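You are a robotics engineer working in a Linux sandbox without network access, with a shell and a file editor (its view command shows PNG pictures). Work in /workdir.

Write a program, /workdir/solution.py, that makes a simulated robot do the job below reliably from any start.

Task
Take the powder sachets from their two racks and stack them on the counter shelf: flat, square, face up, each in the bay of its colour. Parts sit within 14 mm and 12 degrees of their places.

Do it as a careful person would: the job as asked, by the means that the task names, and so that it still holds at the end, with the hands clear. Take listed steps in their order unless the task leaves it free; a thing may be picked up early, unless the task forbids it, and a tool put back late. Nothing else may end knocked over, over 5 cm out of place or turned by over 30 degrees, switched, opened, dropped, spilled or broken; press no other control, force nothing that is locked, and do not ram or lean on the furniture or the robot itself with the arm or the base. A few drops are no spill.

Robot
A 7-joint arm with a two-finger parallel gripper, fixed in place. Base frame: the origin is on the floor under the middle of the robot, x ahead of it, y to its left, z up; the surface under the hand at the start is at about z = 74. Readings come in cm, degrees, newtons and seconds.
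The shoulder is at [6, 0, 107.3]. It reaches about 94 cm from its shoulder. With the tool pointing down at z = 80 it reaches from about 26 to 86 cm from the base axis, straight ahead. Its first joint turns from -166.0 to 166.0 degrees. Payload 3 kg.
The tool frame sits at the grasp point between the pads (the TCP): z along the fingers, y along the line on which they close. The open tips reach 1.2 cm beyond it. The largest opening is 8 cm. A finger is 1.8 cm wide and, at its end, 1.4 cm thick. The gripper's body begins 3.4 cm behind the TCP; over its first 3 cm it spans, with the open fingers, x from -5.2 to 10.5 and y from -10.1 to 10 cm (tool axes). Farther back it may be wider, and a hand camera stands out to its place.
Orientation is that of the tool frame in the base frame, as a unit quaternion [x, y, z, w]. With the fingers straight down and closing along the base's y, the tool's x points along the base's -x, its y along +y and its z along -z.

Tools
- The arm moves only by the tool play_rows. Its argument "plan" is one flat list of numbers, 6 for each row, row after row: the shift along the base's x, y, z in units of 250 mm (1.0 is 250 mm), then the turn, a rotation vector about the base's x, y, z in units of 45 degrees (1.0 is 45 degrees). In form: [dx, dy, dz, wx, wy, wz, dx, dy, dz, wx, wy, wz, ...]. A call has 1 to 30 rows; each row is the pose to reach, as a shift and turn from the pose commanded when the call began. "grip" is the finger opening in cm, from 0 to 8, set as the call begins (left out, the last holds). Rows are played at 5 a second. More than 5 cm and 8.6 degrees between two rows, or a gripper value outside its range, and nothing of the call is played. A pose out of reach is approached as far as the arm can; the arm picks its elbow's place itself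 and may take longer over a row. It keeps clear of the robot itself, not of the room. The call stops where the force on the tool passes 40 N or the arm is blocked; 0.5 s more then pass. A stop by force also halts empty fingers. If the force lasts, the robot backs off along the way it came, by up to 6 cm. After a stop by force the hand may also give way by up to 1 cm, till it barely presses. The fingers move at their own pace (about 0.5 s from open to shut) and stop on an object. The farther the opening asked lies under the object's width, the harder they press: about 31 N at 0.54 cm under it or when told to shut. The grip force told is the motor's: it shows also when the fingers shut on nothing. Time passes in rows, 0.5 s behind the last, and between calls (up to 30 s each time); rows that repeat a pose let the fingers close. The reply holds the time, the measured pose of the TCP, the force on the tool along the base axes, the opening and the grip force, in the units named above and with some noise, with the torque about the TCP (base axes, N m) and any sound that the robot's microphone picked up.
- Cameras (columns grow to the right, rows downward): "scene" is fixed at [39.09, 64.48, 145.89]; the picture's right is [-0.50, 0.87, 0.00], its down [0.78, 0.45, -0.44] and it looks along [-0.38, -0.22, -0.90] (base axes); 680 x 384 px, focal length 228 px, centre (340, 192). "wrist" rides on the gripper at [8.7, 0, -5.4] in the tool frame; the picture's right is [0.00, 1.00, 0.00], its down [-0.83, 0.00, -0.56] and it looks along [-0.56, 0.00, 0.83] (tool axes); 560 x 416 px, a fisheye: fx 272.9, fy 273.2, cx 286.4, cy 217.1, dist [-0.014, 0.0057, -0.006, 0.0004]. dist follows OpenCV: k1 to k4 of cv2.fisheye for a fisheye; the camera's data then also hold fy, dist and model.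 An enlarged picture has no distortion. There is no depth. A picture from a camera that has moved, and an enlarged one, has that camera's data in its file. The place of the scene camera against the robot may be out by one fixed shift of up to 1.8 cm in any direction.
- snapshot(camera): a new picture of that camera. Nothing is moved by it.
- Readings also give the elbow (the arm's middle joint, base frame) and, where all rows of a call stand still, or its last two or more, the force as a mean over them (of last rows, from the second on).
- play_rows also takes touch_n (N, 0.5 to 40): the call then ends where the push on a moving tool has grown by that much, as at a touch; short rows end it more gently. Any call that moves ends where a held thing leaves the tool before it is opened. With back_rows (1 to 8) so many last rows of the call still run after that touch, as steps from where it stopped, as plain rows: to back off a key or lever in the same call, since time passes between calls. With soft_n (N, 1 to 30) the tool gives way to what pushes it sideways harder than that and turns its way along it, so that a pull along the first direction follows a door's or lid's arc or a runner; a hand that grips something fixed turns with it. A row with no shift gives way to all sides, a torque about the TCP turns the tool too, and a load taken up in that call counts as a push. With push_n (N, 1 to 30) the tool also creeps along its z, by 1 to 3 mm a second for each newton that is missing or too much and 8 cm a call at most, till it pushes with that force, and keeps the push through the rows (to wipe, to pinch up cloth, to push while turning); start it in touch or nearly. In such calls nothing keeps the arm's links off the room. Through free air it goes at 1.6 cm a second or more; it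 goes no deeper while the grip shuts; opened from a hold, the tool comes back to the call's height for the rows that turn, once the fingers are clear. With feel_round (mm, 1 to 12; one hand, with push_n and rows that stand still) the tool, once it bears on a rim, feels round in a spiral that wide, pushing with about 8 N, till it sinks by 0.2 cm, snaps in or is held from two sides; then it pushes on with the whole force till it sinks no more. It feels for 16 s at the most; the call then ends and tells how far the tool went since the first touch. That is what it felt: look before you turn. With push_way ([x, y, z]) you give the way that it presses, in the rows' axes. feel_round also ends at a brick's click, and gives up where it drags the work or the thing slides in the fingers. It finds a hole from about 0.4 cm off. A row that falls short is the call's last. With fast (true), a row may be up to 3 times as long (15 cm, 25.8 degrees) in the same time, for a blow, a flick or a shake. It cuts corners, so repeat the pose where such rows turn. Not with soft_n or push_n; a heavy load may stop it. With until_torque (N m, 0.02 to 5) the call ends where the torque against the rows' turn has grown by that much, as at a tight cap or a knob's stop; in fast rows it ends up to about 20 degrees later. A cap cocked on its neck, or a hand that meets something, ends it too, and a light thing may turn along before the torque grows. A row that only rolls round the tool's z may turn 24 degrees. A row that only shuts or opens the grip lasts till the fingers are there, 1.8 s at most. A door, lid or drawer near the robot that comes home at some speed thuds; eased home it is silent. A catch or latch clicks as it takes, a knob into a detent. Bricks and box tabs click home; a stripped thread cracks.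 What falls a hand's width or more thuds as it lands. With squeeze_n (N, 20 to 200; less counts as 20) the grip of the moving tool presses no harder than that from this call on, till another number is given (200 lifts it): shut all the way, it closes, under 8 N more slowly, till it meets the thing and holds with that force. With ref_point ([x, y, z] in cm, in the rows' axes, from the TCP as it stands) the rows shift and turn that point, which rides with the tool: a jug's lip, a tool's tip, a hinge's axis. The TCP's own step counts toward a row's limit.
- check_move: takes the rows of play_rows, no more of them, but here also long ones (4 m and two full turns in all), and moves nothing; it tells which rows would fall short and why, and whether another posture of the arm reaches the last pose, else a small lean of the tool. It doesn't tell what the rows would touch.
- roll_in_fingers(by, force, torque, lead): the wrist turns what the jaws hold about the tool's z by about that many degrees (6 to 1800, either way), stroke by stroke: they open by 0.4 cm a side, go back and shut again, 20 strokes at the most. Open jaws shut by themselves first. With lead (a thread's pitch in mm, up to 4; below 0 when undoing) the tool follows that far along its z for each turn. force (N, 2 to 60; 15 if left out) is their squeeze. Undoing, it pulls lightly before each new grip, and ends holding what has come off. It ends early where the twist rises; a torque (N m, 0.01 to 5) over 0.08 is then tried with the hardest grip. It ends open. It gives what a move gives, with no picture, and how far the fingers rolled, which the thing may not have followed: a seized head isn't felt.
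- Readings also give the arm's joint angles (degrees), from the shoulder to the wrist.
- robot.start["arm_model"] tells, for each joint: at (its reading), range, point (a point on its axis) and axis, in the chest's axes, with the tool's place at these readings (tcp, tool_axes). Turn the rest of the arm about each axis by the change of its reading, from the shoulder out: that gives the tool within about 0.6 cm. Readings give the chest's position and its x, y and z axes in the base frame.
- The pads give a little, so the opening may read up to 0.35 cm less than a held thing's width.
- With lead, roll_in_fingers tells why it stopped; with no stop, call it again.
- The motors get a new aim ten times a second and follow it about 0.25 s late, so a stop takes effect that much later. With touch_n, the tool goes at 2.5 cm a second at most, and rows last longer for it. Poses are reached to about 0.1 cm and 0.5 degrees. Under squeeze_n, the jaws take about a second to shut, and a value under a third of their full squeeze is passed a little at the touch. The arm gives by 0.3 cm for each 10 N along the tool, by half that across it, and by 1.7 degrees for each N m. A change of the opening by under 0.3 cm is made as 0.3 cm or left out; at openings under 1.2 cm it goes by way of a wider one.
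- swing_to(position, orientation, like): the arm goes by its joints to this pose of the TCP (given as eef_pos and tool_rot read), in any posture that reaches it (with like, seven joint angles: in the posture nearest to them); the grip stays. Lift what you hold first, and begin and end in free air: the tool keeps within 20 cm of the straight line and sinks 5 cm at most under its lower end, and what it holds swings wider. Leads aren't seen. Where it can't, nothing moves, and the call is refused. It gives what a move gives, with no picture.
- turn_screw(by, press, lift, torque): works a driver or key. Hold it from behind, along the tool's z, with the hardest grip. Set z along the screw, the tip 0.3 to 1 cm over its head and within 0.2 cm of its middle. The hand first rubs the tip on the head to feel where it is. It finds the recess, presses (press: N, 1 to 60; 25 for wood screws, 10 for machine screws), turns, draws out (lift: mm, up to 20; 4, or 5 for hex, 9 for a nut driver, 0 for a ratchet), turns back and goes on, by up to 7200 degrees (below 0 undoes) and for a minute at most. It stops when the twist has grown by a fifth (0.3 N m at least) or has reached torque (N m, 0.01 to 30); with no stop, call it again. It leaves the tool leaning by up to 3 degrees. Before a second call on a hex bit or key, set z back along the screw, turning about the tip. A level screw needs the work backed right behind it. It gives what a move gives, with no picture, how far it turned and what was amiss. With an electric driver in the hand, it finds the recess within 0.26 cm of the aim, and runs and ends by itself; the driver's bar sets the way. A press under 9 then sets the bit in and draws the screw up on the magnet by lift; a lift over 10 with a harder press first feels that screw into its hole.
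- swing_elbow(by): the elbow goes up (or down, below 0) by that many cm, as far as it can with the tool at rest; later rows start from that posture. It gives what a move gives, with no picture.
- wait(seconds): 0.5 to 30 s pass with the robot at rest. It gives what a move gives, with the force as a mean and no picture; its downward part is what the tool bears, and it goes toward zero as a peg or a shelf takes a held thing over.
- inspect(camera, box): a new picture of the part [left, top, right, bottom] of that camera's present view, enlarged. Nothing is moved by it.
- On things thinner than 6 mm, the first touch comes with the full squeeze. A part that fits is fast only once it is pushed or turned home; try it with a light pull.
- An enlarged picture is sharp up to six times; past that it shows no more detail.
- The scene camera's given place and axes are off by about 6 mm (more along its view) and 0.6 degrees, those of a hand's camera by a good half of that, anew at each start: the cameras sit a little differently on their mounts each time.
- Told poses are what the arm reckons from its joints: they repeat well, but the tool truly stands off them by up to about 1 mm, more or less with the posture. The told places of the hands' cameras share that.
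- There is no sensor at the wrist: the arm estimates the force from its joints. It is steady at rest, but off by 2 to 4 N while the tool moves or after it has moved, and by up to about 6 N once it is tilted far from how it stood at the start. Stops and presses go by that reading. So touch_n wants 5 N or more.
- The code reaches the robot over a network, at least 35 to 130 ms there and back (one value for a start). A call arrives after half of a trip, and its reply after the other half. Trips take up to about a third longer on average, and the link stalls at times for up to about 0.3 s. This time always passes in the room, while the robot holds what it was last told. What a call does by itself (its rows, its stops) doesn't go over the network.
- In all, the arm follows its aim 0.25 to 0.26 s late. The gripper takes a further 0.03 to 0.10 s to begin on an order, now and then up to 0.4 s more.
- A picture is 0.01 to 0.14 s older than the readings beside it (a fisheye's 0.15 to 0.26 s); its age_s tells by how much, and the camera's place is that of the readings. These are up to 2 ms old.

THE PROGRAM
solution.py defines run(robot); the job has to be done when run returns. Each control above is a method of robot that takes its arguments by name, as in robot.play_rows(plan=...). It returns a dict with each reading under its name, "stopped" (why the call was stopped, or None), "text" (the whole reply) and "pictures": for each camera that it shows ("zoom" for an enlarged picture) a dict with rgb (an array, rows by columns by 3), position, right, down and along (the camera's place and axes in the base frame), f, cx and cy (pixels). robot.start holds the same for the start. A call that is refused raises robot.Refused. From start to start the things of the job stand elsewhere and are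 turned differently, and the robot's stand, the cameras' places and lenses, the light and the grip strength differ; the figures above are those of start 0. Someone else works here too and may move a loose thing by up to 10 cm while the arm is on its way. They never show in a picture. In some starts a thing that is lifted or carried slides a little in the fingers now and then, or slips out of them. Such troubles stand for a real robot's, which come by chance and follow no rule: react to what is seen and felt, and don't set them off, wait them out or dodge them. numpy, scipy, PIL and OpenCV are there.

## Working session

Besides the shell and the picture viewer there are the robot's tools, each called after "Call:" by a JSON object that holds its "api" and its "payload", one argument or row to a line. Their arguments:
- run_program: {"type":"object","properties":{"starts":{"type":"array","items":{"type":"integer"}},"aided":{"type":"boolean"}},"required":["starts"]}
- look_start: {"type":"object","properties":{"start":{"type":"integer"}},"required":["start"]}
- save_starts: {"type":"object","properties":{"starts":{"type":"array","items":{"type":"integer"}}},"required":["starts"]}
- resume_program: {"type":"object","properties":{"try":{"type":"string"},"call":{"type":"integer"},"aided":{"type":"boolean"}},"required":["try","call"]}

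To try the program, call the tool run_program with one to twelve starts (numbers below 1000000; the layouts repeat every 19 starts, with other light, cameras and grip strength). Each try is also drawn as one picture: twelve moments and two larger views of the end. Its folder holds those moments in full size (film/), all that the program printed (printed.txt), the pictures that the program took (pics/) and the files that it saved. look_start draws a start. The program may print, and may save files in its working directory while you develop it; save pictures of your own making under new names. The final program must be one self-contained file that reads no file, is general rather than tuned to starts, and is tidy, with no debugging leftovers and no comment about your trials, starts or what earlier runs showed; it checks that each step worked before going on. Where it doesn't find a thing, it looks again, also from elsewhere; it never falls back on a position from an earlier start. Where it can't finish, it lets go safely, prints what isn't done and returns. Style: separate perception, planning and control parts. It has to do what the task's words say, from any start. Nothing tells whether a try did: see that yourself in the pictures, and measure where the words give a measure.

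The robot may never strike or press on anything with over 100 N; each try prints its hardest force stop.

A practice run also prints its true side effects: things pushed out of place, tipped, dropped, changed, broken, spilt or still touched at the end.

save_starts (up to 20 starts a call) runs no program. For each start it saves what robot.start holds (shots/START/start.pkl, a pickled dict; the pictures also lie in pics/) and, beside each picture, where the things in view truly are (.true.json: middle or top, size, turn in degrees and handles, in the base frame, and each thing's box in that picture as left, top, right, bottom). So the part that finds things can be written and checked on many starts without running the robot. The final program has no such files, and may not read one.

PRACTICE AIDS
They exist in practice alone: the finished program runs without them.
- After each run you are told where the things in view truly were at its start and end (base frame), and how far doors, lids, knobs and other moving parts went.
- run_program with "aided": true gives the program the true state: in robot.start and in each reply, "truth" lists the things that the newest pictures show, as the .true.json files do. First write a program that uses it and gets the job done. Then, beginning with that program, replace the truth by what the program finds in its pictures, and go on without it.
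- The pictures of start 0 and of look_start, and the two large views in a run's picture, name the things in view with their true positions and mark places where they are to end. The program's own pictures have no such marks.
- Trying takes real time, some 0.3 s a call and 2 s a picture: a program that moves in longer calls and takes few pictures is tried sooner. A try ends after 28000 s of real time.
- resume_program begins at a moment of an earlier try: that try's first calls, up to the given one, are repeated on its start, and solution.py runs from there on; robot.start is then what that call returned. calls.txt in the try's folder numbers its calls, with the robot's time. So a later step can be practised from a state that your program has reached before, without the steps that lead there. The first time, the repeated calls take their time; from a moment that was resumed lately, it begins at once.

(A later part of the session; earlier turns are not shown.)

```bash
cd /workdir && cat src/50_control* src/60_job*
```

```text
# =============================================================================
# Control
# =============================================================================

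class Setback(Exception):
    """A step did not work."""


class Lost(Exception):
    """A sachet is nowhere to be seen."""


class Arm:
    """Moves of the tool to frames in the base, and pictures of its camera."""

    def __init__(self, robot):
        self.robot, self.state = robot, robot.start
        self.kinematics = Kinematics(robot.start)
        self.mount = np.zeros(6)
        self.settled = False    # whether a picture, which is a little old, would show the tool where it is

    @property
    def tool(self):
        return Frame(np.array(self.state["eef_pos"], float), Rotation.from_quat(self.state["tool_rot"]).as_matrix())

    @property
    def gap(self):
        return self.state["finger_gap"]

    def holds(self):
        return 0.15 < self.gap < 1.25 * THICK and self.state["grip_force"] > 8

    def swing(self, goal):
        """Rise into free air and go to the goal; False if there is no way or the move was stopped."""
        posture = self.kinematics.posture(goal)
        if posture is None or not self.rise(HOVER - 1):
            return False
        try:
            self.state = self.robot.swing_to(position=goal.origin.tolist(), like=posture.tolist(),
                                             orientation=Rotation.from_matrix(goal.axes).as_quat().tolist())
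        except self.robot.Refused:
            return False
        self.settled = False
        return not self.state["stopped"]

    def move(self, *goals, step=3.0, spin=None, rest=0, **options):
        """Go straight through the goals at `step` cm and `spin` degrees a row, then rest; False if it fell short."""
        path, spin = [self.tool], spin or min(8.0, 4 * step)
        for goal in goals:
            last = path[-1]
            count = int(max(np.linalg.norm(goal.origin - last.origin) / step, np.linalg.norm(last.turn_to(goal)) / spin)) + 1
            path += [last.toward(goal, (k + 1) / count) for k in range(count)]
        path += [path[-1]] * rest
        for first in range(0, len(path) - 1, 30):
            begin = path[first]
            rows = [np.append((frame.origin - begin.origin) / 25, begin.turn_to(frame) / 45)
                    for frame in path[first + 1:first + 31]]
            try:
                self.state = self.robot.play_rows(plan=np.concatenate(rows).tolist(), **options)
            except self.robot.Refused:
                return False
            self.settled = rest > 0 and not self.state["stopped"]
            if self.state["stopped"]:
                return False
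        return np.linalg.norm(self.tool.origin - path[-1].origin) < 0.5

    def carry(self, goal, *onward):
        """Go straight to the goal, turning the way that the wrist's range allows, and on from there."""
        posture = self.kinematics.posture(goal)
        if posture is None:
            return False
        midway = self.kinematics.forward((posture + self.state["joint angles"]) / 2)[0]
        halfway = self.tool.toward(goal, 0.5)
        if halfway.axes[:, 0] @ midway.axes[:, 0] < 0:
            halfway = Frame(halfway.origin, turn(UP, 180) @ halfway.axes)
        return self.move(halfway, goal, *onward, step=5.0, spin=16.0, rest=1, fast=True)

    def rise(self, height, step=3.0):
        return self.tool.origin[2] > height - 0.3 or self.move(at_height(self.tool, height), step=step)

    def grip(self, opening):
        self.move(rest=4, grip=opening)

    def look(self):
        if not self.settled:
            self.move(rest=1)
        picture = self.robot.snapshot(camera="wrist")["pictures"]["wrist"]
        return View(picture, self.tool, hand_solids(self.gap), self.mount)

    def views_from(self, places):
        """A view from each of the places that the arm gets to, or from as near as it reaches."""
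        for place in places:
            if self.swing(self.kinematics.within_reach(place)):
                yield self.look()


# =============================================================================
# The job
# =============================================================================

ATTEMPTS = 6        # at each step
ROUNDS = 2          # through all the sachets


class Survey:
    """Takes the camera round, and keeps the poses and contents of the shelf and the racks."""

    def __init__(self, arm):
        self.arm, self.shelf, self.racks = arm, None, []

    def others(self, thing):
        return [other for other in (self.shelf, *self.racks) if other is not thing]

    def find_shelf(self):
        """Find the shelf, read its labels and calibrate the camera on it."""
        shoulder = self.arm.kinematics.shoulder
        for height in (108, 115):
            for bearing in (25, 0, 50, -25, -50):
                for view in self.arm.views_from([downward(shoulder + 38 * heading(bearing) + height * UP, bearing)]):
                    ahead = Shelf(np.append((shoulder + 55 * heading(bearing))[:2], bearing))
                    support, pose = search(view, ahead, (), 35.0, 60.0)
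                    if support > 0.25 and self.examine(Shelf(pose)):
                        return
        raise Setback("the shelf was not found")

    def examine(self, shelf):
        views = list(self.arm.views_from(shelf_views(shelf)))
        if len(views) < 3:
            return False
        shelf.pose = search(views[0], shelf, (), 12.0, 20.0)[1]
        mount, support = calibrate(views, shelf)
        shelf.colours = read_bays(views[0], shelf)
        if support < SURE or not shelf.colours:
            return False
        self.shelf, self.arm.mount = shelf, mount
        return True

    def find_rack(self, side):
        """Find the rack on one side of the shelf, and read it."""
        beside = np.append(Frame.on_table(self.shelf.pose).to_base((2, side * 33, 0))[:2], self.shelf.pose[2])
        rack = Rack(beside, side)
        for radius in (14.0, 24.0):
            for view in self.arm.views_from(rack_views(self.shelf, side)):
                support, pose = search(view, rack, self.others(rack), radius, 35.0)
                if support > SURE:
                    rack.pose = pose
                    self.racks.append(rack)
                    return self.read_rack(rack, [read_slots(view, rack)])
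        raise Setback(f"{rack} was not found")

    def row_views(self, rack, slots):
        """Views of the rack from over these slots, or from over the last place of its row that is in reach."""
        for slot in slots:
            slot -= max(self.arm.kinematics.overreach(rack, slot), 0) / PITCH
            for view in self.arm.views_from([over_slot(rack, slot, HOVER)]):
                if self.update(view, rack):
                    yield view

    def read_rack(self, rack, readings):
        """Add readings from along the rack's row until each unread slot's colour and facing are plain."""
        for view in self.row_views(rack, (0.5, 5.5, 2.5, 7, 4, 1.5)):
            readings.append(read_slots(view, rack))
            if len(readings) > 2:
                rack.slots = [new if old is UNREAD else old for old, new in zip(rack.slots, judge_slots(readings))]
            if UNREAD not in rack.slots:
                return

    def recount(self, rack):
        """Look into the slots again, for sachets that are gone from theirs or have dropped into another."""
        for view in self.row_views(rack, (7, 4, 1)):
            under = Frame.on_table(rack.pose).to_local(view.tool.origin)[0]
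            for slot, sachet in enumerate(rack.slots):
                if abs(rack.slot_x(slot) - under) < 1.15 * PITCH:
                    rack.slots[slot] = (sachet or UNREAD) if slot_filled(view, rack, slot) else None
        if UNREAD in rack.slots:
            self.read_rack(rack, [])

    def update(self, view, thing):
        pose = track(view, thing, self.others(thing))
        if pose is not None:
            thing.pose = pose
        return pose is not None

    def confirm(self, thing):
        """A view that shows the thing still standing where it stood: from here, or else from elsewhere."""
        before = thing.pose
        lookouts = shelf_views(thing)[:3] if thing is self.shelf else rack_views(self.shelf, thing.side)
        view = next((view for view in chain([self.arm.look()], self.arm.views_from(lookouts)) if self.update(view, thing)), None)
        if view is None or apart(before, thing.pose):
            raise Setback(f"{thing} was not {'where expected' if view else 'to be seen'}")
        return view

    def approach(self, thing, place):
        if not self.arm.swing(place):
            raise Setback(f"the hand did not get to {thing}")
        view = self.confirm(thing)
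        if np.linalg.norm(view.tool.origin - place.origin) > 1.0:
            raise Setback(f"{thing} was not plain to see from close by")
        return view

    def things(self):
        return [self.shelf, *self.racks, *Beyond.all_round(self.shelf, self.racks)]

    def find_stray(self, colour, spot):
        """The frame of a sachet of that colour that lies about near the spot, or None."""
        for _ in range(2):
            views = list(self.arm.views_from(views_round(self.shelf, spot)))
            if len(views) < 2:
                return None
            any(self.update(view, self.shelf) for view in views)
            maps = [HueMap(view, self.things(), colour) for view in views]
            score, stray = fit_stray(maps, Relief.from_above(spot, self.things()))
            if score < 0.035:
                return None
            if np.hypot(*(stray.origin - spot)[:2]) < 12:
                break
            spot = stray.origin
        return stray

    def stack_grown(self, bay):
        places = [over_bay(self.shelf, bay, SWING + 2, yaw) for yaw in (0, 180)]
        views = [view for view in self.arm.views_from(places) if self.update(view, self.shelf)]
        return len(views) == 2 and stack_grown(views, self.shelf, bay)


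class Job:
    """Moves the sachets one by one, colour by colour, and notes what it could not do."""

    def __init__(self, robot):
        self.arm = Arm(robot)
        self.survey = Survey(self.arm)
        self.setbacks = {}      # the last one of each task that is still open
        self.closed = set()     # bays on which nothing more may be laid

    @property
    def shelf(self):
        return self.survey.shelf

    def attempt(self, step, recover, *arguments):
        """Repeat a step until it works, recovering after each setback."""
        for left in reversed(range(ATTEMPTS)):
            try:
                return step(*arguments)
            except Setback:
                recover()
                if not left:
                    raise

    def let_go(self):
        """Open the fingers, if they are shut, and take them straight up."""
        if self.arm.gap < PICK_OPENING - 0.3:
            self.arm.grip(PICK_OPENING)
        self.arm.rise(HOVER, step=1.5)

    def lift_clear(self):
        """Take the held sachet back up to where it can be carried."""
        self.arm.rise(HOVER, step=1.5)

    # ---- at the racks

    def pinch(self, rack, slot):
        """Shut the fingers on the top edge of the sachet in a slot."""
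        arm = self.arm
        view = self.survey.approach(rack, over_slot(rack, slot, HOVER))
        if not slot_filled(view, rack, slot):
            raise Setback("its slot is empty")
        arm.move(over_slot(rack, slot, SACHET_TOP + 6), grip=PICK_OPENING)
        if not arm.move(over_slot(rack, slot, SACHET_TOP - 0.8), step=0.5, touch_n=8):
            raise Setback("the fingers met something on their way down")
        # Their thick roots pass between the neighbours only once the fingers are nearly shut.
        arm.move(arm.tool, arm.tool, over_slot(rack, slot, SACHET_TOP - PINCH), step=0.25, touch_n=8, grip=SNUG_OPENING)
        arm.grip(0)
        if not arm.holds() or not pinched_right(arm.look(), rack.slots[slot].colour):
            raise Setback("the fingers missed it")

    def slide(self, rack, distance):
        """Draw the rack in along its row by the pinched sachet, or push it back."""
        before, row = self.arm.tool, heading(rack.pose[2])
        slid = self.arm.move(before.shifted(-distance * row), step=0.5, touch_n=15)
        drawn = (before.origin - self.arm.tool.origin) @ row
        rack.pose, rack.drawn = rack.pose - drawn * row, rack.drawn + drawn
        if not slid:
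            raise Setback(f"{rack} did not slide")

    def take(self, rack, slot):
        """Lift a sachet out; gives the hold on it, or None if it slipped and did not fall back into its slot.

        A rack is drawn in while some of its sachets are out of reach, and pushed back once none are.
        """
        arm, filled = self.arm, rack.known()
        if arm.kinematics.overreach(rack, slot) > 0.5:
            self.pinch(rack, filled[0])
            self.slide(rack, arm.kinematics.overreach(rack, filled[-1]))
            self.let_go()
        self.pinch(rack, slot)
        room = -arm.kinematics.overreach(rack, filled[-1])
        if rack.drawn > 0.5 and (room > rack.drawn or len(filled) == 1):
            self.slide(rack, -min(rack.drawn, room))
        if arm.rise(HOVER, step=1.5) and arm.holds():
            return Hold(np.sign(rack.slots[slot].facing * heading(rack.pose[2]) @ arm.tool.axes[:, 1]))
        self.let_go()
        if slot_filled(self.survey.approach(rack, over_slot(rack, slot, HOVER)), rack, slot):
            raise Setback("it slipped back into its slot")
        return None

    def return_rack(self, rack):
        """Push back a rack that is still drawn in."""
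        known = rack.known()
        if not known:
            raise Setback("it holds no sachet to push it by")
        self.pinch(rack, known[0])
        self.slide(rack, -min(rack.drawn, -self.arm.kinematics.overreach(rack, known[0])))
        self.let_go()

    def put_back(self, rack, slot):
        """Lower the held sachet into its slot."""
        self.survey.approach(rack, over_slot(rack, slot, SWING))
        self.arm.move(over_slot(rack, slot, SACHET_TOP + WIDTH), over_slot(rack, slot, SACHET_TOP - PINCH),
                      step=0.5, touch_n=8)
        if self.arm.tool.origin[2] > SACHET_TOP + 1.5:
            raise Setback("it did not go back into its slot")

    # ---- at the shelf

    def stand(self, bay, hold):
        """Set the held sachet on its lower edge on the stack; gives the plan to go on with, or None if it fell."""
        arm, shelf = self.arm, self.shelf
        entry = Laying(shelf, bay, hold).entry()
        if arm.carry(*plan_carry(shelf, arm.tool, entry)):
            self.survey.confirm(shelf)
        if not arm.holds():
            return None
        laying = Laying(shelf, bay, hold)
        if np.linalg.norm(arm.tool.origin - entry.origin) > 1.0 and not arm.carry(laying.entry()) and arm.holds():
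            raise Setback("the hand did not get to the shelf")
        if arm.move(laying.standing(3.5), step=2.0):
            arm.move(laying.standing(0.5), step=0.25, touch_n=6)
        elif arm.holds():
            raise Setback("it met something on its way down")
        return laying if arm.holds() else None

    def tip_over(self, laying):
        """Let the standing sachet sink over, with a finger under it as far as the hand can follow."""
        arm = self.arm
        arm.grip(PICK_OPENING)
        arm.move(laying.propping(57, PICK_OPENING), step=0.6)
        arm.move(*(laying.propping(slope, LAY_OPENING) for slope in (48, 40, 30)), laying.released(),
                 step=0.5, grip=LAY_OPENING)

    def see_top(self, bay):
        """The pose in its bay of the top sachet; looks from here first, then from elsewhere."""
        places = [over_bay(self.shelf, bay, SWING + 2, yaw) for yaw in (0, 180)] + shelf_views(self.shelf)[1:3]
        for view in chain([self.arm.look()], self.arm.views_from(places)):
            pose = read_top(view, self.shelf, bay) if self.survey.update(view, self.shelf) else None
            if pose is not None:
                return pose
        return None

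    def square_up(self, bay):
        """See that the top sachet lies in its place, and push it home from the front while it doesn't."""
        arm = self.arm
        for left in reversed(range(3)):
            arm.rise(SWING)
            pose = self.see_top(bay)
            if pose is None:
                self.closed.add(bay)
                raise Setback("the top sachet does not lie flat and face up")
            if not needs_nudge(pose):
                return
            before, home = plan_nudge(self.shelf, bay, pose)
            if left and arm.swing(at_height(before, HOVER)) and arm.move(before, step=0.5, touch_n=8):
                arm.move(home, step=0.3, touch_n=10)
                arm.move(before, step=1.0)
        raise Setback("the top sachet lies askew or too far forward")

    def in_order(self, bay):
        if not self.arm.swing(over_bay(self.shelf, bay, SWING + 2)):
            return False
        return self.see_top(bay) is not None if self.shelf.counts[bay] else floor_bare(self.arm.look(), self.shelf, bay)

    # ---- after a fall

    def reach_down(self, place, opening):
        """Bring the fingers to a place among the things; False if they touched something on the last part."""
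        above, before, _ = way_in(place)
        if not self.arm.swing(above) or not self.arm.move(before, step=0.5, touch_n=10, grip=opening):
            raise Setback("the hand did not get to it")
        return self.arm.move(place, step=0.3, touch_n=6)

    def lift_stray(self, hold):
        """Shut the fingers on a stray's edge, lift it over the things and turn the hand upright."""
        arm = self.arm
        arm.grip(0)
        high = CARRY + hold.span + abs(hold.offset) / 2
        if not arm.holds() or not arm.move(at_height(arm.tool, high), step=0.5, touch_n=12):
            raise Setback("it did not come up")
        arm.move(upright(arm.tool), spin=6.0)
        return hold

    def pinch_up(self, pinch):
        arm, (first, *raising) = self.arm, pinch.path
        if not self.reach_down(first, pinch.opening) or not arm.move(*raising, step=0.5, touch_n=12):
            arm.move(arm.tool.shifted(-4 * arm.tool.axes[:, 2]), step=1.0)
            raise Setback("the fingers met something on their way to it")
        return self.lift_stray(pinch.hold)

    def scoop_up(self, scoop):
        arm, (first, *pushing) = self.arm, scoop.pushing
        if not self.reach_down(first, WIDE_OPENING) or not arm.move(*pushing, step=0.4, spin=2.0, touch_n=12):
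            raise Setback("the fingers met something on their way to it")
        arm.move(*scoop.raising, step=0.8)
        return self.lift_stray(scoop.hold)

    def draw_back(self, home, slack):
        """Draw the shelf back by its rear wall, if scoops have shoved it farther than the slack from its home."""
        arm, shelf = self.arm, self.shelf
        for _ in range(4):
            if not any(self.survey.update(view, shelf) for view in arm.views_from(shelf_views(shelf))):
                return
            off = [np.linalg.norm(astride_wall(home, bay).origin - astride_wall(shelf.pose, bay).origin) for bay in range(BAYS)]
            if max(off) < slack:
                return
            bay = 1 if min(off) > 0.6 * max(off) else int(np.argmax(off))
            if self.reach_down(astride_wall(shelf.pose, bay), PICK_OPENING):
                arm.grip(0)
                arm.move(astride_wall(home, bay), step=0.3, touch_n=20)
            self.let_go()

    def retrieve(self, bay, spots, home):
        """Take up again a fallen sachet, looking round each of the spots; None if it lies on its stack already."""
        shelf, survey = self.shelf, self.survey
        self.draw_back(home, 2.5)
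        stray = next(filter(None, (survey.find_stray(shelf.colours[bay], spot) for spot in spots)), None)
        if (stray is None or on_its_stack(shelf, bay, stray)) and survey.stack_grown(bay):
            return None
        if stray is None:
            raise Lost("it fell and was not found again")
        spots[0] = stray.origin
        relief = Relief.from_above(stray.origin, survey.things())
        if pinch := plan_pinch(stray, relief, self.arm.kinematics):
            return self.pinch_up(pinch)
        if scoop := plan_scoop(shelf, stray, relief, self.arm.kinematics):
            return self.scoop_up(scoop)
        raise Lost("it fell and lies where the fingers can't get at it")

    # ---- the whole

    def lay(self, bay, hold):
        """Lay the held sachet on its stack; False if it fell."""
        laying = self.attempt(self.stand, self.lift_clear, bay, hold)
        if laying:
            self.tip_over(laying)
        return laying is not None

    def transfer(self, rack, slot, bay):
        hold = self.attempt(self.take, self.let_go, rack, slot)
        rack.slots[slot] = None
        if not (hold and self.lay(bay, hold)):
            self.make_good(bay)
        self.shelf.counts[bay] += 1
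        self.square_up(bay)

    def make_good(self, bay):
        """Bring a fallen sachet onto its stack."""
        home = self.shelf.pose
        try:
            for _ in range(ATTEMPTS):
                self.let_go()
                spots = [self.arm.tool.origin, *Frame.on_table(home).to_base([(-14, 12, 0), (-14, -12, 0)])]
                hold = self.attempt(self.retrieve, self.let_go, bay, spots, home)
                if hold is None or self.lay(bay, hold) and self.survey.stack_grown(bay):
                    return self.draw_back(home, 1.5)
            raise Setback("it fell again and again")
        except (Setback, Lost) as failure:
            self.let_go()
            self.closed.update(other for other in range(BAYS) if not self.in_order(other))
            raise Setback(str(failure)) from None

    def perform(self, task, step, *arguments):
        """Do a step; if it fails, let go, note that and leave the way free for the next."""
        self.setbacks.pop(task, None)
        try:
            step(*arguments)
        except Setback as setback:
            self.setbacks[task] = setback
            self.let_go()

    def fill(self, bay, most=None):
        """Bring the bay its sachets, or so many of them, from the nearer rack first."""
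        colour = self.shelf.colours[bay]
        racks = sorted(self.survey.racks, key=lambda rack: -rack.side * self.shelf.bay_y(bay))
        places = [(rack, slot) for rack in racks for slot in reversed(rack.filled()) if rack.slots[slot].colour == colour]
        for rack, slot in places[:most]:
            if bay not in self.closed:
                self.perform(f"the {colour} sachet from slot {slot + 1} of {rack}", self.transfer, rack, slot, bay)

    def work(self):
        survey = self.survey
        survey.find_shelf()
        for side in (1, -1):
            self.perform(f"the sachets on the {SIDES[side]}", survey.find_rack, side)
        # A sachet that falls on another can be scooped up; on a bay's bare floor it lies sunk behind the lip.
        for bay in (0, BAYS - 1, *range(1, BAYS - 1)):
            self.fill(bay, most=1)
        for _ in range(ROUNDS):
            if any(rack.filled() for rack in survey.racks):
                for bay in range(BAYS):
                    self.fill(bay)
                for rack in survey.racks:
                    survey.recount(rack)
        for rack in survey.racks:
            if rack.drawn > 1.5:
                self.perform(f"pushing back {rack}", self.attempt, self.return_rack, self.let_go, rack)
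        for bay, colour in enumerate(self.shelf.colours):
            if self.shelf.counts[bay] and self.arm.swing(over_bay(self.shelf, bay, SWING)):
                self.perform(f"the {colour} stack", self.square_up, bay)

    def report(self):
        lines = [f"{task}: {setback}" for task, setback in self.setbacks.items()]
        lines += [f"{len(rack.filled())} sachets are left in {rack}" for rack in self.survey.racks if rack.filled()]
        return "\n".join(f"Not done: {line}" for line in lines) or f"Done: {sum(self.shelf.counts)} sachets are stacked."


def run(robot):
    job = Job(robot)
    job.perform("the job", job.work)
    job.arm.rise(PARK)
    print(job.report())
```

```bash
cd /workdir && cat src/20_view* src/30_read* src/35_stray*
```

```text
# =============================================================================
# Perception
# =============================================================================

SURE = 0.55     # the support from which a fitted pose is believed


def first_hit(eye, points, solids):
    """The share of the way from the eye to each of the points that is free of the convex solids."""
    rays = points - eye
    free = np.ones(rays.shape[:-1])
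    for solid in solids:
        room = solid[:, 3] - 0.04 - solid[:, :3] @ eye
        rate = rays @ solid[:, :3].T
        rate[np.abs(rate) < 1e-9] = 1e-9
        cut = room / rate
        enter = np.where(rate < 0, cut, 0).max(-1).clip(0)
        free = np.where(enter < np.where(rate > 0, cut, 1).min(-1), np.minimum(free, enter), free)
    return free


class View:
    """A picture of the hand camera.  `mount` is the camera's error: turn (rad) and shift."""

    def __init__(self, picture, tool, hand, mount):
        self.rgb = np.asarray(picture["rgb"], np.float32)
        self.log = np.log(cv2.GaussianBlur(self.rgb, (0, 0), 0.8) + 12.0)
        self.focal = np.array([picture["f"], picture.get("fy", picture["f"])])
        self.centre = np.array([picture["cx"], picture["cy"]])
        self.dist = picture["dist"]
        self.told = Frame(np.array(picture["position"], float),
                          np.array([picture["right"], picture["down"], picture["along"]], float).T)
        self.tool, self.hand = tool, hand
        chroma = -np.diff(self.log, axis=-1)
        plain = chroma[(np.abs(chroma - (0.06, 0.15)) < 0.25).all(-1) & (self.rgb.min(-1) > 40)]
        self.grey = np.percentile(plain, 25, axis=0) if len(plain) > 1000 else np.array([0.05, 0.1])
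        self.remount(mount)

    def remount(self, mount):
        self.camera = Frame(self.told.to_base(mount[3:]), self.told.axes @ Rotation.from_rotvec(mount[:3]).as_matrix())

    def project(self, points):
        local = self.camera.to_local(points)
        radius = np.hypot(local[..., 0], local[..., 1]) + 1e-9
        angle = np.arctan2(radius, local[..., 2])
        bent = angle * np.polyval([*self.dist[::-1], 1.0], np.minimum(angle, 1.3) ** 2)
        return self.centre + self.focal * local[..., :2] * (bent / radius)[..., None]

    def sees(self, points, things=()):
        """Which points are inside the picture and not behind the hand or one of the things."""
        pixels = self.project(points)
        seen = (pixels > 3).all(-1) & (pixels < np.array(self.rgb.shape[1::-1]) - 4).all(-1)
        seen &= np.linalg.norm((pixels - self.centre) / self.focal, axis=-1) < 1.0
        seen[seen] = first_hit(self.camera.origin, points[seen], self.tool.place(self.hand) + solids_of(things)) == 1
        return seen

    @staticmethod
    def read(image, pixels):
        where = [pixels[..., 1], pixels[..., 0]]
        return np.stack([map_coordinates(image[..., c], where, order=1, mode="nearest") for c in range(3)], -1)

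    def colours(self, points):
        """Brightness (a logarithm) and chroma (red to green, green to blue, against grey) at the points."""
        log = self.read(self.log, self.project(points))
        return log.max(-1), -np.diff(log, axis=-1) - self.grey


class EdgeMatch:
    """The edge strength across each visible edge point of a thing, at its assumed pose."""
    STEP = 0.5

    def __init__(self, view, thing, others, reach):
        frame = Frame.on_table(thing.pose)
        local, tangents = thing.edges()
        seen = view.sees(frame.to_base(local), [thing, *others])
        self.view, self.local = view, local[seen]
        points = frame.to_base(self.local)
        self.pixels = view.project(points)
        along = view.project(frame.to_base(self.local + 0.05 * tangents[seen])) - self.pixels
        along /= np.linalg.norm(along, axis=1, keepdims=True) + 1e-9
        self.normals = along[:, ::-1] * (1, -1)
        self.slopes = np.stack([(self.offsets(thing.pose + step) / 0.02) for step in 0.02 * np.eye(3)], -1)
        span = np.abs(self.slopes) @ reach
        self.half = int((min(span.max(initial=0), 60) + 6) / self.STEP)
        across = self.STEP * np.arange(-self.half, self.half + 1)
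        line = self.pixels[:, None] + across[:, None] * self.normals[:, None]
        colour = np.mean([view.read(view.log, line + k * along[:, None]) for k in (-2, 0, 2)], 0)
        gradient = np.gradient(colour, self.STEP, axis=1)
        self.strength = np.linalg.norm(gradient, axis=-1)
        if thing.BRIGHT_TOPS:
            self.strength *= gradient.sum(-1) > -0.3 * self.strength

    def offsets(self, pose):
        """How far the edges move in the picture, across themselves, if the thing is at `pose`."""
        moved = self.view.project(Frame.on_table(pose).to_base(self.local))
        return ((moved - self.pixels) * self.normals).sum(-1)

    def best_shift(self, reach):
        """The change of pose, within reach, that lays the most edges onto edges of the picture."""
        capped = self.strength / (self.strength + 0.06)
        sharp = capped - uniform_filter1d(capped, 17, axis=1)
        shifts = grid(*[np.arange(-r, r + 1e-6, s) for r, s in zip(reach, (0.15, 0.15, 0.6))]).reshape(-1, 3)
        score = np.zeros(len(shifts))
        for profile, slope in zip(sharp, self.slopes):
            index = np.rint(shifts @ slope / self.STEP).astype(int) + self.half
            score += profile[np.clip(index, 0, 2 * self.half)]
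        return shifts[score.argmax()]

    def lock(self, window):
        """Take for each point the strongest edge within `window` pixels."""
        width = int(window / self.STEP)
        part = self.strength[:, self.half - width:self.half + width + 1]
        best = part.argmax(1)
        inner = np.clip(best, 1, 2 * width - 1)
        left, peak, right = (part[np.arange(len(part)), inner + k] for k in (-1, 0, 1))
        fine = 0.5 * (right - left) / np.maximum(2 * peak - left - right, 1e-6)
        self.found = (inner - width + np.clip(fine, -1, 1)) * self.STEP
        self.weight = (best == inner) * (peak > 0.02) * peak / (peak + 0.05)
        return self

    def misfit(self, pose):
        return self.weight * (self.offsets(pose) - self.found)

    def support(self, pose):
        """The share of the edge points that have an edge of the picture right under them."""
        hits = (self.weight > 0) & (np.abs(self.offsets(pose) - self.found) < 1.0)
        return hits.sum() / max(len(hits), 80)


def fit_edges(view, thing, others):
    """Move the thing's pose onto its edges in the picture; gives the support for the new pose."""
    reach = (1.5, 1.5, 4.2)
    thing.pose = thing.pose + EdgeMatch(view, thing, others, reach).best_shift(reach)
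    for window in (3.0, 2.5):
        match, prior = EdgeMatch(view, thing, others, np.zeros(3)).lock(window), thing.pose
        thing.pose = least_squares(lambda pose: np.append(match.misfit(pose), pose - prior), prior,
                                   loss="cauchy", f_scale=0.4, diff_step=1e-6).x
    return match.support(thing.pose)


def calibrate(views, shelf):
    """Find the hand camera's mounting error, and the shelf's pose, from views all round it."""
    spread = np.array([0.006] * 3 + [0.3] * 3)
    guess = np.append(np.zeros(6), shelf.pose)

    def misfit(values):
        for view in views:
            view.remount(values[:6])
        return np.concatenate([match.misfit(values[6:]) for match in matches] + [values[:6] / spread])

    for reach, window in ((1.5, 5.5), (0.9, 5.5), (0.6, 4.0), (0, 4.0), (0, 2.5), (0, 2.5)):
        matches = []
        for view in views:
            shelf.pose = guess[6:]
            if reach:
                within = reach * np.array([1.0, 1.0, 2.0])
                shelf.pose = shelf.pose + EdgeMatch(view, shelf, (), within).best_shift(within)
            matches.append(EdgeMatch(view, shelf, (), np.zeros(3)).lock(window))
        guess = least_squares(misfit, guess, loss="soft_l1", f_scale=0.4, x_scale=np.append(spread, (1, 1, 3))).x
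        misfit(guess)
    shelf.pose = guess[6:]
    return guess[:6], min(match.support(shelf.pose) for match in matches)


def silhouette(view, thing):
    """The thing's outline, cast from the camera onto the level of the racks' tops."""
    rays = Frame.on_table(thing.pose).to_base(thing.outline()) - view.camera.origin
    cast = view.camera.origin + rays * (RACK_TOP - view.camera.origin[2]) / rays[:, 2:]
    return cv2.convexHull(cast[:, :2].astype(np.float32))[:, 0]


def outline_matches(view, thing, others, radius, yaws):
    """Poses near the thing's at which its outline encloses tint and is ringed by grey, best first."""
    cell, span = 0.5, 30.0
    steps = np.arange(-radius - span, radius + span + cell / 2, cell)
    points = grid(thing.pose[0] + steps, thing.pose[1] + steps, [RACK_TOP])[:, :, 0]
    tint = np.linalg.norm(view.colours(points)[1], axis=-1)
    least, most = thing.tints()
    evidence = np.clip(np.minimum(2 * (tint / least - 1), 4 * (1 - tint / most)), -1, 1) * view.sees(points)
    evidence = np.ascontiguousarray(evidence.T, np.float32)
    for other in others:
        cv2.fillConvexPoly(evidence, np.int32(np.rint((silhouette(view, other) - points[0, 0, :2]) / cell)), 0.0)
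    found = []
    for yaw in yaws:
        inside = np.zeros((int(2 * span / cell) + 1,) * 2, np.float32)
        outline = silhouette(view, replace(thing, pose=np.append(thing.pose[:2], yaw)))
        cv2.fillConvexPoly(inside, np.int32(np.rint((outline - thing.pose[:2] + span) / cell)), 1.0)
        ring = cv2.dilate(inside, np.ones((7, 7))) - inside
        score = cv2.matchTemplate(evidence, inside / inside.sum() - 0.5 * ring / ring.sum(), cv2.TM_CCORR)
        for _ in range(3):
            _, best, _, where = cv2.minMaxLoc(score)
            found.append((best, np.append(thing.pose[:2] + np.array(where) * cell - radius, yaw)))
            cv2.circle(score, where, int(12 / cell), -9.0, -1)
    return sorted(found, key=lambda match: -match[0])


def best_fit(view, thing, others, poses):
    """Fit the thing's edges from each of the poses; gives the support and pose of the fit whose outline matches too."""
    found = [(0.0, 0.0, thing.pose)]
    for pose in poses:
        guess = replace(thing, pose=pose)
        support = fit_edges(view, guess, others)
        outline = outline_matches(view, guess, others, 0.0, guess.pose[2:])[0][0]
        if outline > thing.LEAST_OUTLINE:
            found.append((support + outline, support, guess.pose))
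    return max(found, key=lambda match: match[0])[1:]


def search(view, thing, others, radius, swing):
    """Look for the thing within `radius` and `swing` of its pose; gives the support and the pose found."""
    seeds, poses = [], []
    for score, pose in outline_matches(view, thing, others, radius, thing.pose[2] + np.arange(-swing, swing + 1, 5.0)):
        if score > 0.3 and all(np.hypot(*(pose - old)[:2]) > 8 or abs(pose[2] - old[2]) > 20 for old in seeds):
            seeds.append(pose)
    for pose in seeds[:4]:
        for near in (6.0, 2.0):
            yaws = pose[2] + near * np.arange(-2, 2.1, 0.4)
            pose = outline_matches(view, replace(thing, pose=pose), others, near, yaws)[0][1]
        poses += [pose + k * turn(UP, pose[2]) @ thing.PERIOD for k in (-1, 0, 1)]
    return best_fit(view, thing, others, poses)


def track(view, thing, others):
    """The pose of a thing that was seen before, or None if the view doesn't show it plainly."""
    outlined = outline_matches(view, thing, others, 11.0, thing.pose[2:])[0][1]
    support, pose = best_fit(view, thing, others, [thing.pose, outlined])
    if support < SURE or apart(pose, thing.pose):
        support, pose = search(view, thing, others, 13.0, 35.0)
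    return pose if support > SURE else None


HUES = np.array([(0.693, 0.721), (0.668, -0.744), (-0.164, 0.986)])     # of COLOURS, as directions of chroma


def colour_votes(view, points):
    """For each colour, the share of the points that clearly have its hue."""
    chroma = view.colours(points.reshape(-1, 3))[1]
    along = chroma @ HUES.T
    clear = along.max(1) > 0.35
    return np.bincount(along.argmax(1)[clear], minlength=len(COLOURS)) / max(len(chroma), 1)


def lettering(view, points, seen):
    """The contrast along rows of points 1 mm apart: high on the name band, low on a sachet's back."""
    brightness = view.read(view.log, view.project(points)).mean(-1)
    detail = brightness - uniform_filter1d(brightness, 21, axis=-1)
    return np.sqrt(np.mean(detail[seen] ** 2))


def read_bays(view, shelf):
    """The colour of each bay's label, or None unless all three are plain to see."""
    colours = []
    for bay in range(BAYS):
        label = grid([BAY_DEEP], shelf.bay_y(bay) + np.linspace(-0.8, 0.8, 15) * LABEL_HALF,
                     np.linspace(LABEL_LOW + 0.6, LABEL_HIGH - 0.6, 4))
        votes = colour_votes(view, Frame.on_table(shelf.pose).to_base(label))
        colours.append(COLOURS[votes.argmax()] if votes.max() > 0.6 else None)
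    return colours if set(colours) == set(COLOURS) else None


def read_slot(view, rack, slot):
    """Votes for the colour of the sachet in the slot, and a vote (-1 to 1) for its facing."""
    frame, x = Frame.on_table(rack.pose), rack.slot_x(slot)
    aside = frame.to_local(view.camera.origin)[0] - x
    top = grid([x], np.arange(-7.4, 7.5, 0.2), SACHET_TOP - np.arange(0, 0.35, 0.1))
    ends = grid([x], np.outer([-1, 1], np.arange(6.6, 7.6, 0.15)).ravel(), SACHET_TOP - np.arange(0.2, 2, 0.15))
    seams = frame.to_base(np.vstack([top.reshape(-1, 3), ends.reshape(-1, 3)]))
    votes = colour_votes(view, seams[view.sees(seams)])
    band = grid([x + 0.52 * np.sign(aside)], np.arange(-4.5, 4.5, 0.1), SACHET_TOP - np.arange(1.3, 2.8, 0.15))
    band = frame.to_base(band[0].swapaxes(0, 1))
    seen = view.sees(band, [rack])
    if abs(aside) < 5 or seen.mean() < 0.8:
        return votes, 0.0
    return votes, np.sign(aside) * np.clip((lettering(view, band, seen) - 0.085) / 0.03, -1, 1)


def read_slots(view, rack):
    return [read_slot(view, rack, slot) for slot in range(SLOTS)]


def judge_slots(readings):
    """What each slot holds, by the votes of several views; UNREAD where they don't make it plain."""
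    sachets = []
    for slot in zip(*readings):
        votes, facing = (np.sum(column, 0) for column in zip(*slot))
        plain = abs(facing) > 0.8 and np.diff(np.sort(votes))[-1] > 0.65
        sachets.append(Sachet(COLOURS[votes.argmax()], int(np.sign(facing))) if plain else UNREAD)
    return sachets


def slot_filled(view, rack, slot):
    """Whether a slot, seen from above, shows the print and folds of a sachet rather than bare wood."""
    frame = Frame.on_table(rack.pose)
    side = np.sign(frame.to_local(view.camera.origin)[1])
    strip = grid(rack.slot_x(slot) + np.arange(-0.7, 0.71, 0.1), side * np.arange(-2.5, 6.5, 0.1), [SACHET_TOP - 2])
    log = view.read(view.log, view.project(frame.to_base(strip[:, :, 0])))
    detail = np.sqrt(np.mean((log - uniform_filter1d(log, 31, axis=1)) ** 2, axis=(1, 2)))
    return detail.max() + np.sqrt(np.diff(log, axis=-1).var(1).sum(-1)).max() > 0.23


def pinched_right(view, colour):
    """Whether the fingers are on a seam of that colour, with the rack's side where it should be from there."""
    seam = view.tool.to_base(grid(np.arange(3.5, 7, 0.05), np.arange(-0.25, 0.26, 0.05), [-PINCH]))
    side = grid(BLOCK_HALF + np.array([-1.0, 1.0]), [-2, -1.75, -1.5, 1.5, 1.75, 2], [view.tool.origin[2] - RACK_TOP])
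    wood, counter = np.linalg.norm(view.colours(view.tool.to_base(side[:, :, 0]))[1], axis=-1).mean(1)
    return colour_votes(view, seam)[COLOURS.index(colour)] > 0.08 and wood > counter + 0.1


def match_band(views, shelf, bay, level):
    """How well, and at which pose in the bay, the colourless name band of a sachet lying on `level` fits."""
    cell, slack = 0.1, 30
    xs, ys = (cell * np.arange(-half - slack, half + slack + 1) for half in np.rint([LENGTH, WIDTH] / np.array(2 * cell)))
    x, y = np.meshgrid(np.abs(xs[slack:-slack]), ys[slack:-slack], indexing="ij")
    band = (x < BAND_HALF) & (y > BAND_NEAR) & (y < BAND_FAR)
    ring = (x < BAND_HALF + 0.6) & (y > BAND_NEAR - 0.5) & (y < BAND_FAR + 0.4) & ~band
    weight = np.where(x > BAND_HALF - 0.6, 3.0, 1.0)
    pattern = weight * ring / weight[ring].sum() - weight * band / weight[band].sum()
    points = grid(xs, ys, [level + 0.75 * THICK])[:, :, 0]
    hue, found = HUES[COLOURS.index(shelf.colours[bay])], []
    for yaw in np.add.outer((0, 180), np.arange(-15, 15.1, 1.5)).ravel():
        in_bay = Frame.on_table(shelf.pose).to_base(Frame.on_table((0, shelf.bay_y(bay), yaw)).to_base(points))
        tint = np.mean([np.clip(4 * view.colours(in_bay)[1] @ hue - 0.8, 0, 1) for view in views], 0)
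        score = cv2.matchTemplate(np.float32(tint), np.float32(pattern), cv2.TM_CCORR)
        shift = cell * (np.array(np.unravel_index(score.argmax(), score.shape)) - slack)
        found.append((score.max(), np.append(turn(UP, yaw)[:2, :2] @ shift, wrap(2 * yaw) / 2)))
    return max(found, key=lambda match: match[0])


def read_top(view, shelf, bay):
    """The pose in its bay of the top sachet, or None unless it has the bay's colour and lies flat and face up."""
    level = shelf.level(bay) - LAYER
    score, pose = match_band([view], shelf, bay, level)
    raised = match_band([view], shelf, bay, level + 2 * LAYER)[0]
    return pose if score > max(0.55, raised) else None


def stack_grown(views, shelf, bay):
    """Whether one more sachet than counted lies face up in a bay, by the parallax between opposite views."""
    counted, grown = (match_band(views, shelf, bay, shelf.level(bay) - k * LAYER)[0] for k in (1.4, 0.4))
    return grown > max(0.55, counted)


def floor_bare(view, shelf, bay):
    floor = grid(np.arange(-7, 7.1, 0.5), shelf.bay_y(bay) + np.arange(-4.5, 4.6, 0.5), [SHELF_FLOOR])
    return colour_votes(view, Frame.on_table(shelf.pose).to_base(floor)).sum() < 0.04


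class Relief:
    """The heights at which the rays from an eye to the table's points first meet one of the things."""
    CELL, SPAN = 0.3, 48.0

    def __init__(self, eye, things):
        self.eye, self.corner = eye, eye[:2] - self.SPAN
        steps = np.arange(0, 2 * self.SPAN, self.CELL)
        self.table = grid(self.corner[0] + steps, self.corner[1] + steps, [TABLE])[:, :, 0]
        self.height = self.hit_height(solids_of(things))

    @staticmethod
    def from_above(spot, things):
        return Relief(np.append(spot[:2], 1e4), things)

    def hit_height(self, solids):
        return self.eye[2] + first_hit(self.eye, self.table, solids) * (TABLE - self.eye[2])

    def cells(self, points):
        rays = points - self.eye
        cast = self.eye[:2] + rays[..., :2] * (TABLE - self.eye[2]) / rays[..., 2:]
        index = np.clip(np.rint((cast - self.corner) / self.CELL).astype(int), 0, len(self.table) - 1)
        return index[..., 0], index[..., 1]

    def clearance(self, points):
        return points[..., 2] - self.height[self.cells(points)]


class HueMap(Relief):
    """How strongly a view shows a colour's hue, and how far that is from what the known things would show."""

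    def __init__(self, view, things, colour):
        super().__init__(view.camera.origin, things)
        along = view.colours(self.table)[1] @ HUES.T
        shown = np.clip(along.max(-1), 0, 1) * (along.argmax(-1) == COLOURS.index(colour))
        expected = np.zeros_like(shown)
        for thing in things:
            for solid, hue in thing.patches(colour):
                expected[self.hit_height(Frame.on_table(thing.pose).place([solid])) > np.maximum(self.height - 0.2, TABLE)] = hue
        self.shown, self.surprise = (cv2.GaussianBlur(image, (0, 0), 1.3) for image in (shown, (shown - expected) ** 2 - shown ** 2))
        self.height[~view.sees(self.table)] = np.inf
        self.height[[0, -1]] = self.height[:, [0, -1]] = np.inf

    def gain(self, points, hues):
        """How much better the view is explained if the points have these hues."""
        cells = self.cells(points)
        return (self.surprise[cells] + hues * (2 * self.shown[cells] - hues)) * (points[..., 2] > self.height[cells] - 0.3)


def sachet_print():
    """Points all over a sachet, and the strength of its hue there on its face and on its back."""
    points = grid(np.linspace(-1, 1, 33)[1::2] * LENGTH / 2, np.linspace(-1, 1, 21)[1::2] * WIDTH / 2, [0.0]).reshape(-1, 3)
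    x, y, _ = points.T

    def within(half_x, low_y, high_y):
        return np.clip(half_x - np.abs(x) + 0.5, 0, 1) * np.clip(np.minimum(y - low_y, high_y - y) + 0.5, 0, 1)

    face = 0.8 - 0.2 * within(BAND_HALF, -3.8, BAND_NEAR) - 0.8 * within(BAND_HALF, BAND_NEAR, BAND_FAR)
    return points, face, 0.8 - 0.52 * within(6.3, -3.2, 3.2)


def explained(maps, relief, centres, axes):
    """How much of the views' colour a sachet explains in each of these poses; less if it floats or is inside something."""
    local, face, back = sachet_print()
    points = centres[:, None] + local @ axes.swapaxes(1, 2)
    clearance = relief.clearance(points)
    score = 0.3 * clearance.clip(-1, 0).mean(1) - 0.05 * (clearance.min(1) - 1.5).clip(0)
    for hue_map in maps:
        rays = hue_map.eye - centres
        facing = (rays * axes[:, :, 2]).sum(1) / rays[:, 2]
        area = (np.abs(facing) + 0.05) * ((hue_map.eye[2] - TABLE) / rays[:, 2]) ** 2
        surface = points + (0.25 * THICK * np.sign(facing)[:, None] * axes[:, :, 2])[:, None]
        score += area * hue_map.gain(surface, np.where(facing[:, None] > 0, face, back)).mean(1) / len(maps)
    return score


def fit_stray(maps, relief):
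    """The score and frame (z out of its face) of the sachet that best explains the maps, by a random search."""
    x, y, _ = relief.eye
    spots = grid(x + np.arange(-30, 31), y + np.arange(-30, 31), np.arange(TABLE + 0.7, 92)).reshape(-1, 3)
    gains = [np.mean([hue_map.gain(spots, hue) for hue_map in maps], 0) for hue in (0.28, 0.7)]
    chance = np.max(gains, 0).clip(1e-3) ** 2 * (relief.clearance(spots) < WIDTH)
    random = np.random.default_rng(0)
    centres = random.choice(spots, 4096, p=chance / chance.sum()) + random.normal(0, 1.5, (4096, 3))
    turns = Rotation.random(4096, random)
    flips = Rotation.from_rotvec(np.pi * np.vstack([np.eye(3), np.zeros((12, 3))]))
    scores = explained(maps, relief, centres, turns.as_matrix())
    for step, kept in zip(np.geomspace(2.0, 0.12, 36), np.geomspace(300, 2, 36).astype(int)):
        parents = np.argsort(-scores)[:kept].repeat(1500 // kept)
        noise = step * random.normal(size=(len(parents), 6)) * random.random((len(parents), 1))
        centres = centres[parents] + noise[:, :3]
        turns = Rotation.from_rotvec(noise[:, 3:] / 5) * turns[parents] * flips[random.integers(15, size=len(parents))]
        scores = explained(maps, relief, centres, turns.as_matrix()).reshape(kept, -1)
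        scores = np.where(scores == scores.max(1, keepdims=True), scores, -9).ravel()
    best = scores.argmax()
    return scores[best], Frame(centres[best], turns[best].as_matrix())
```

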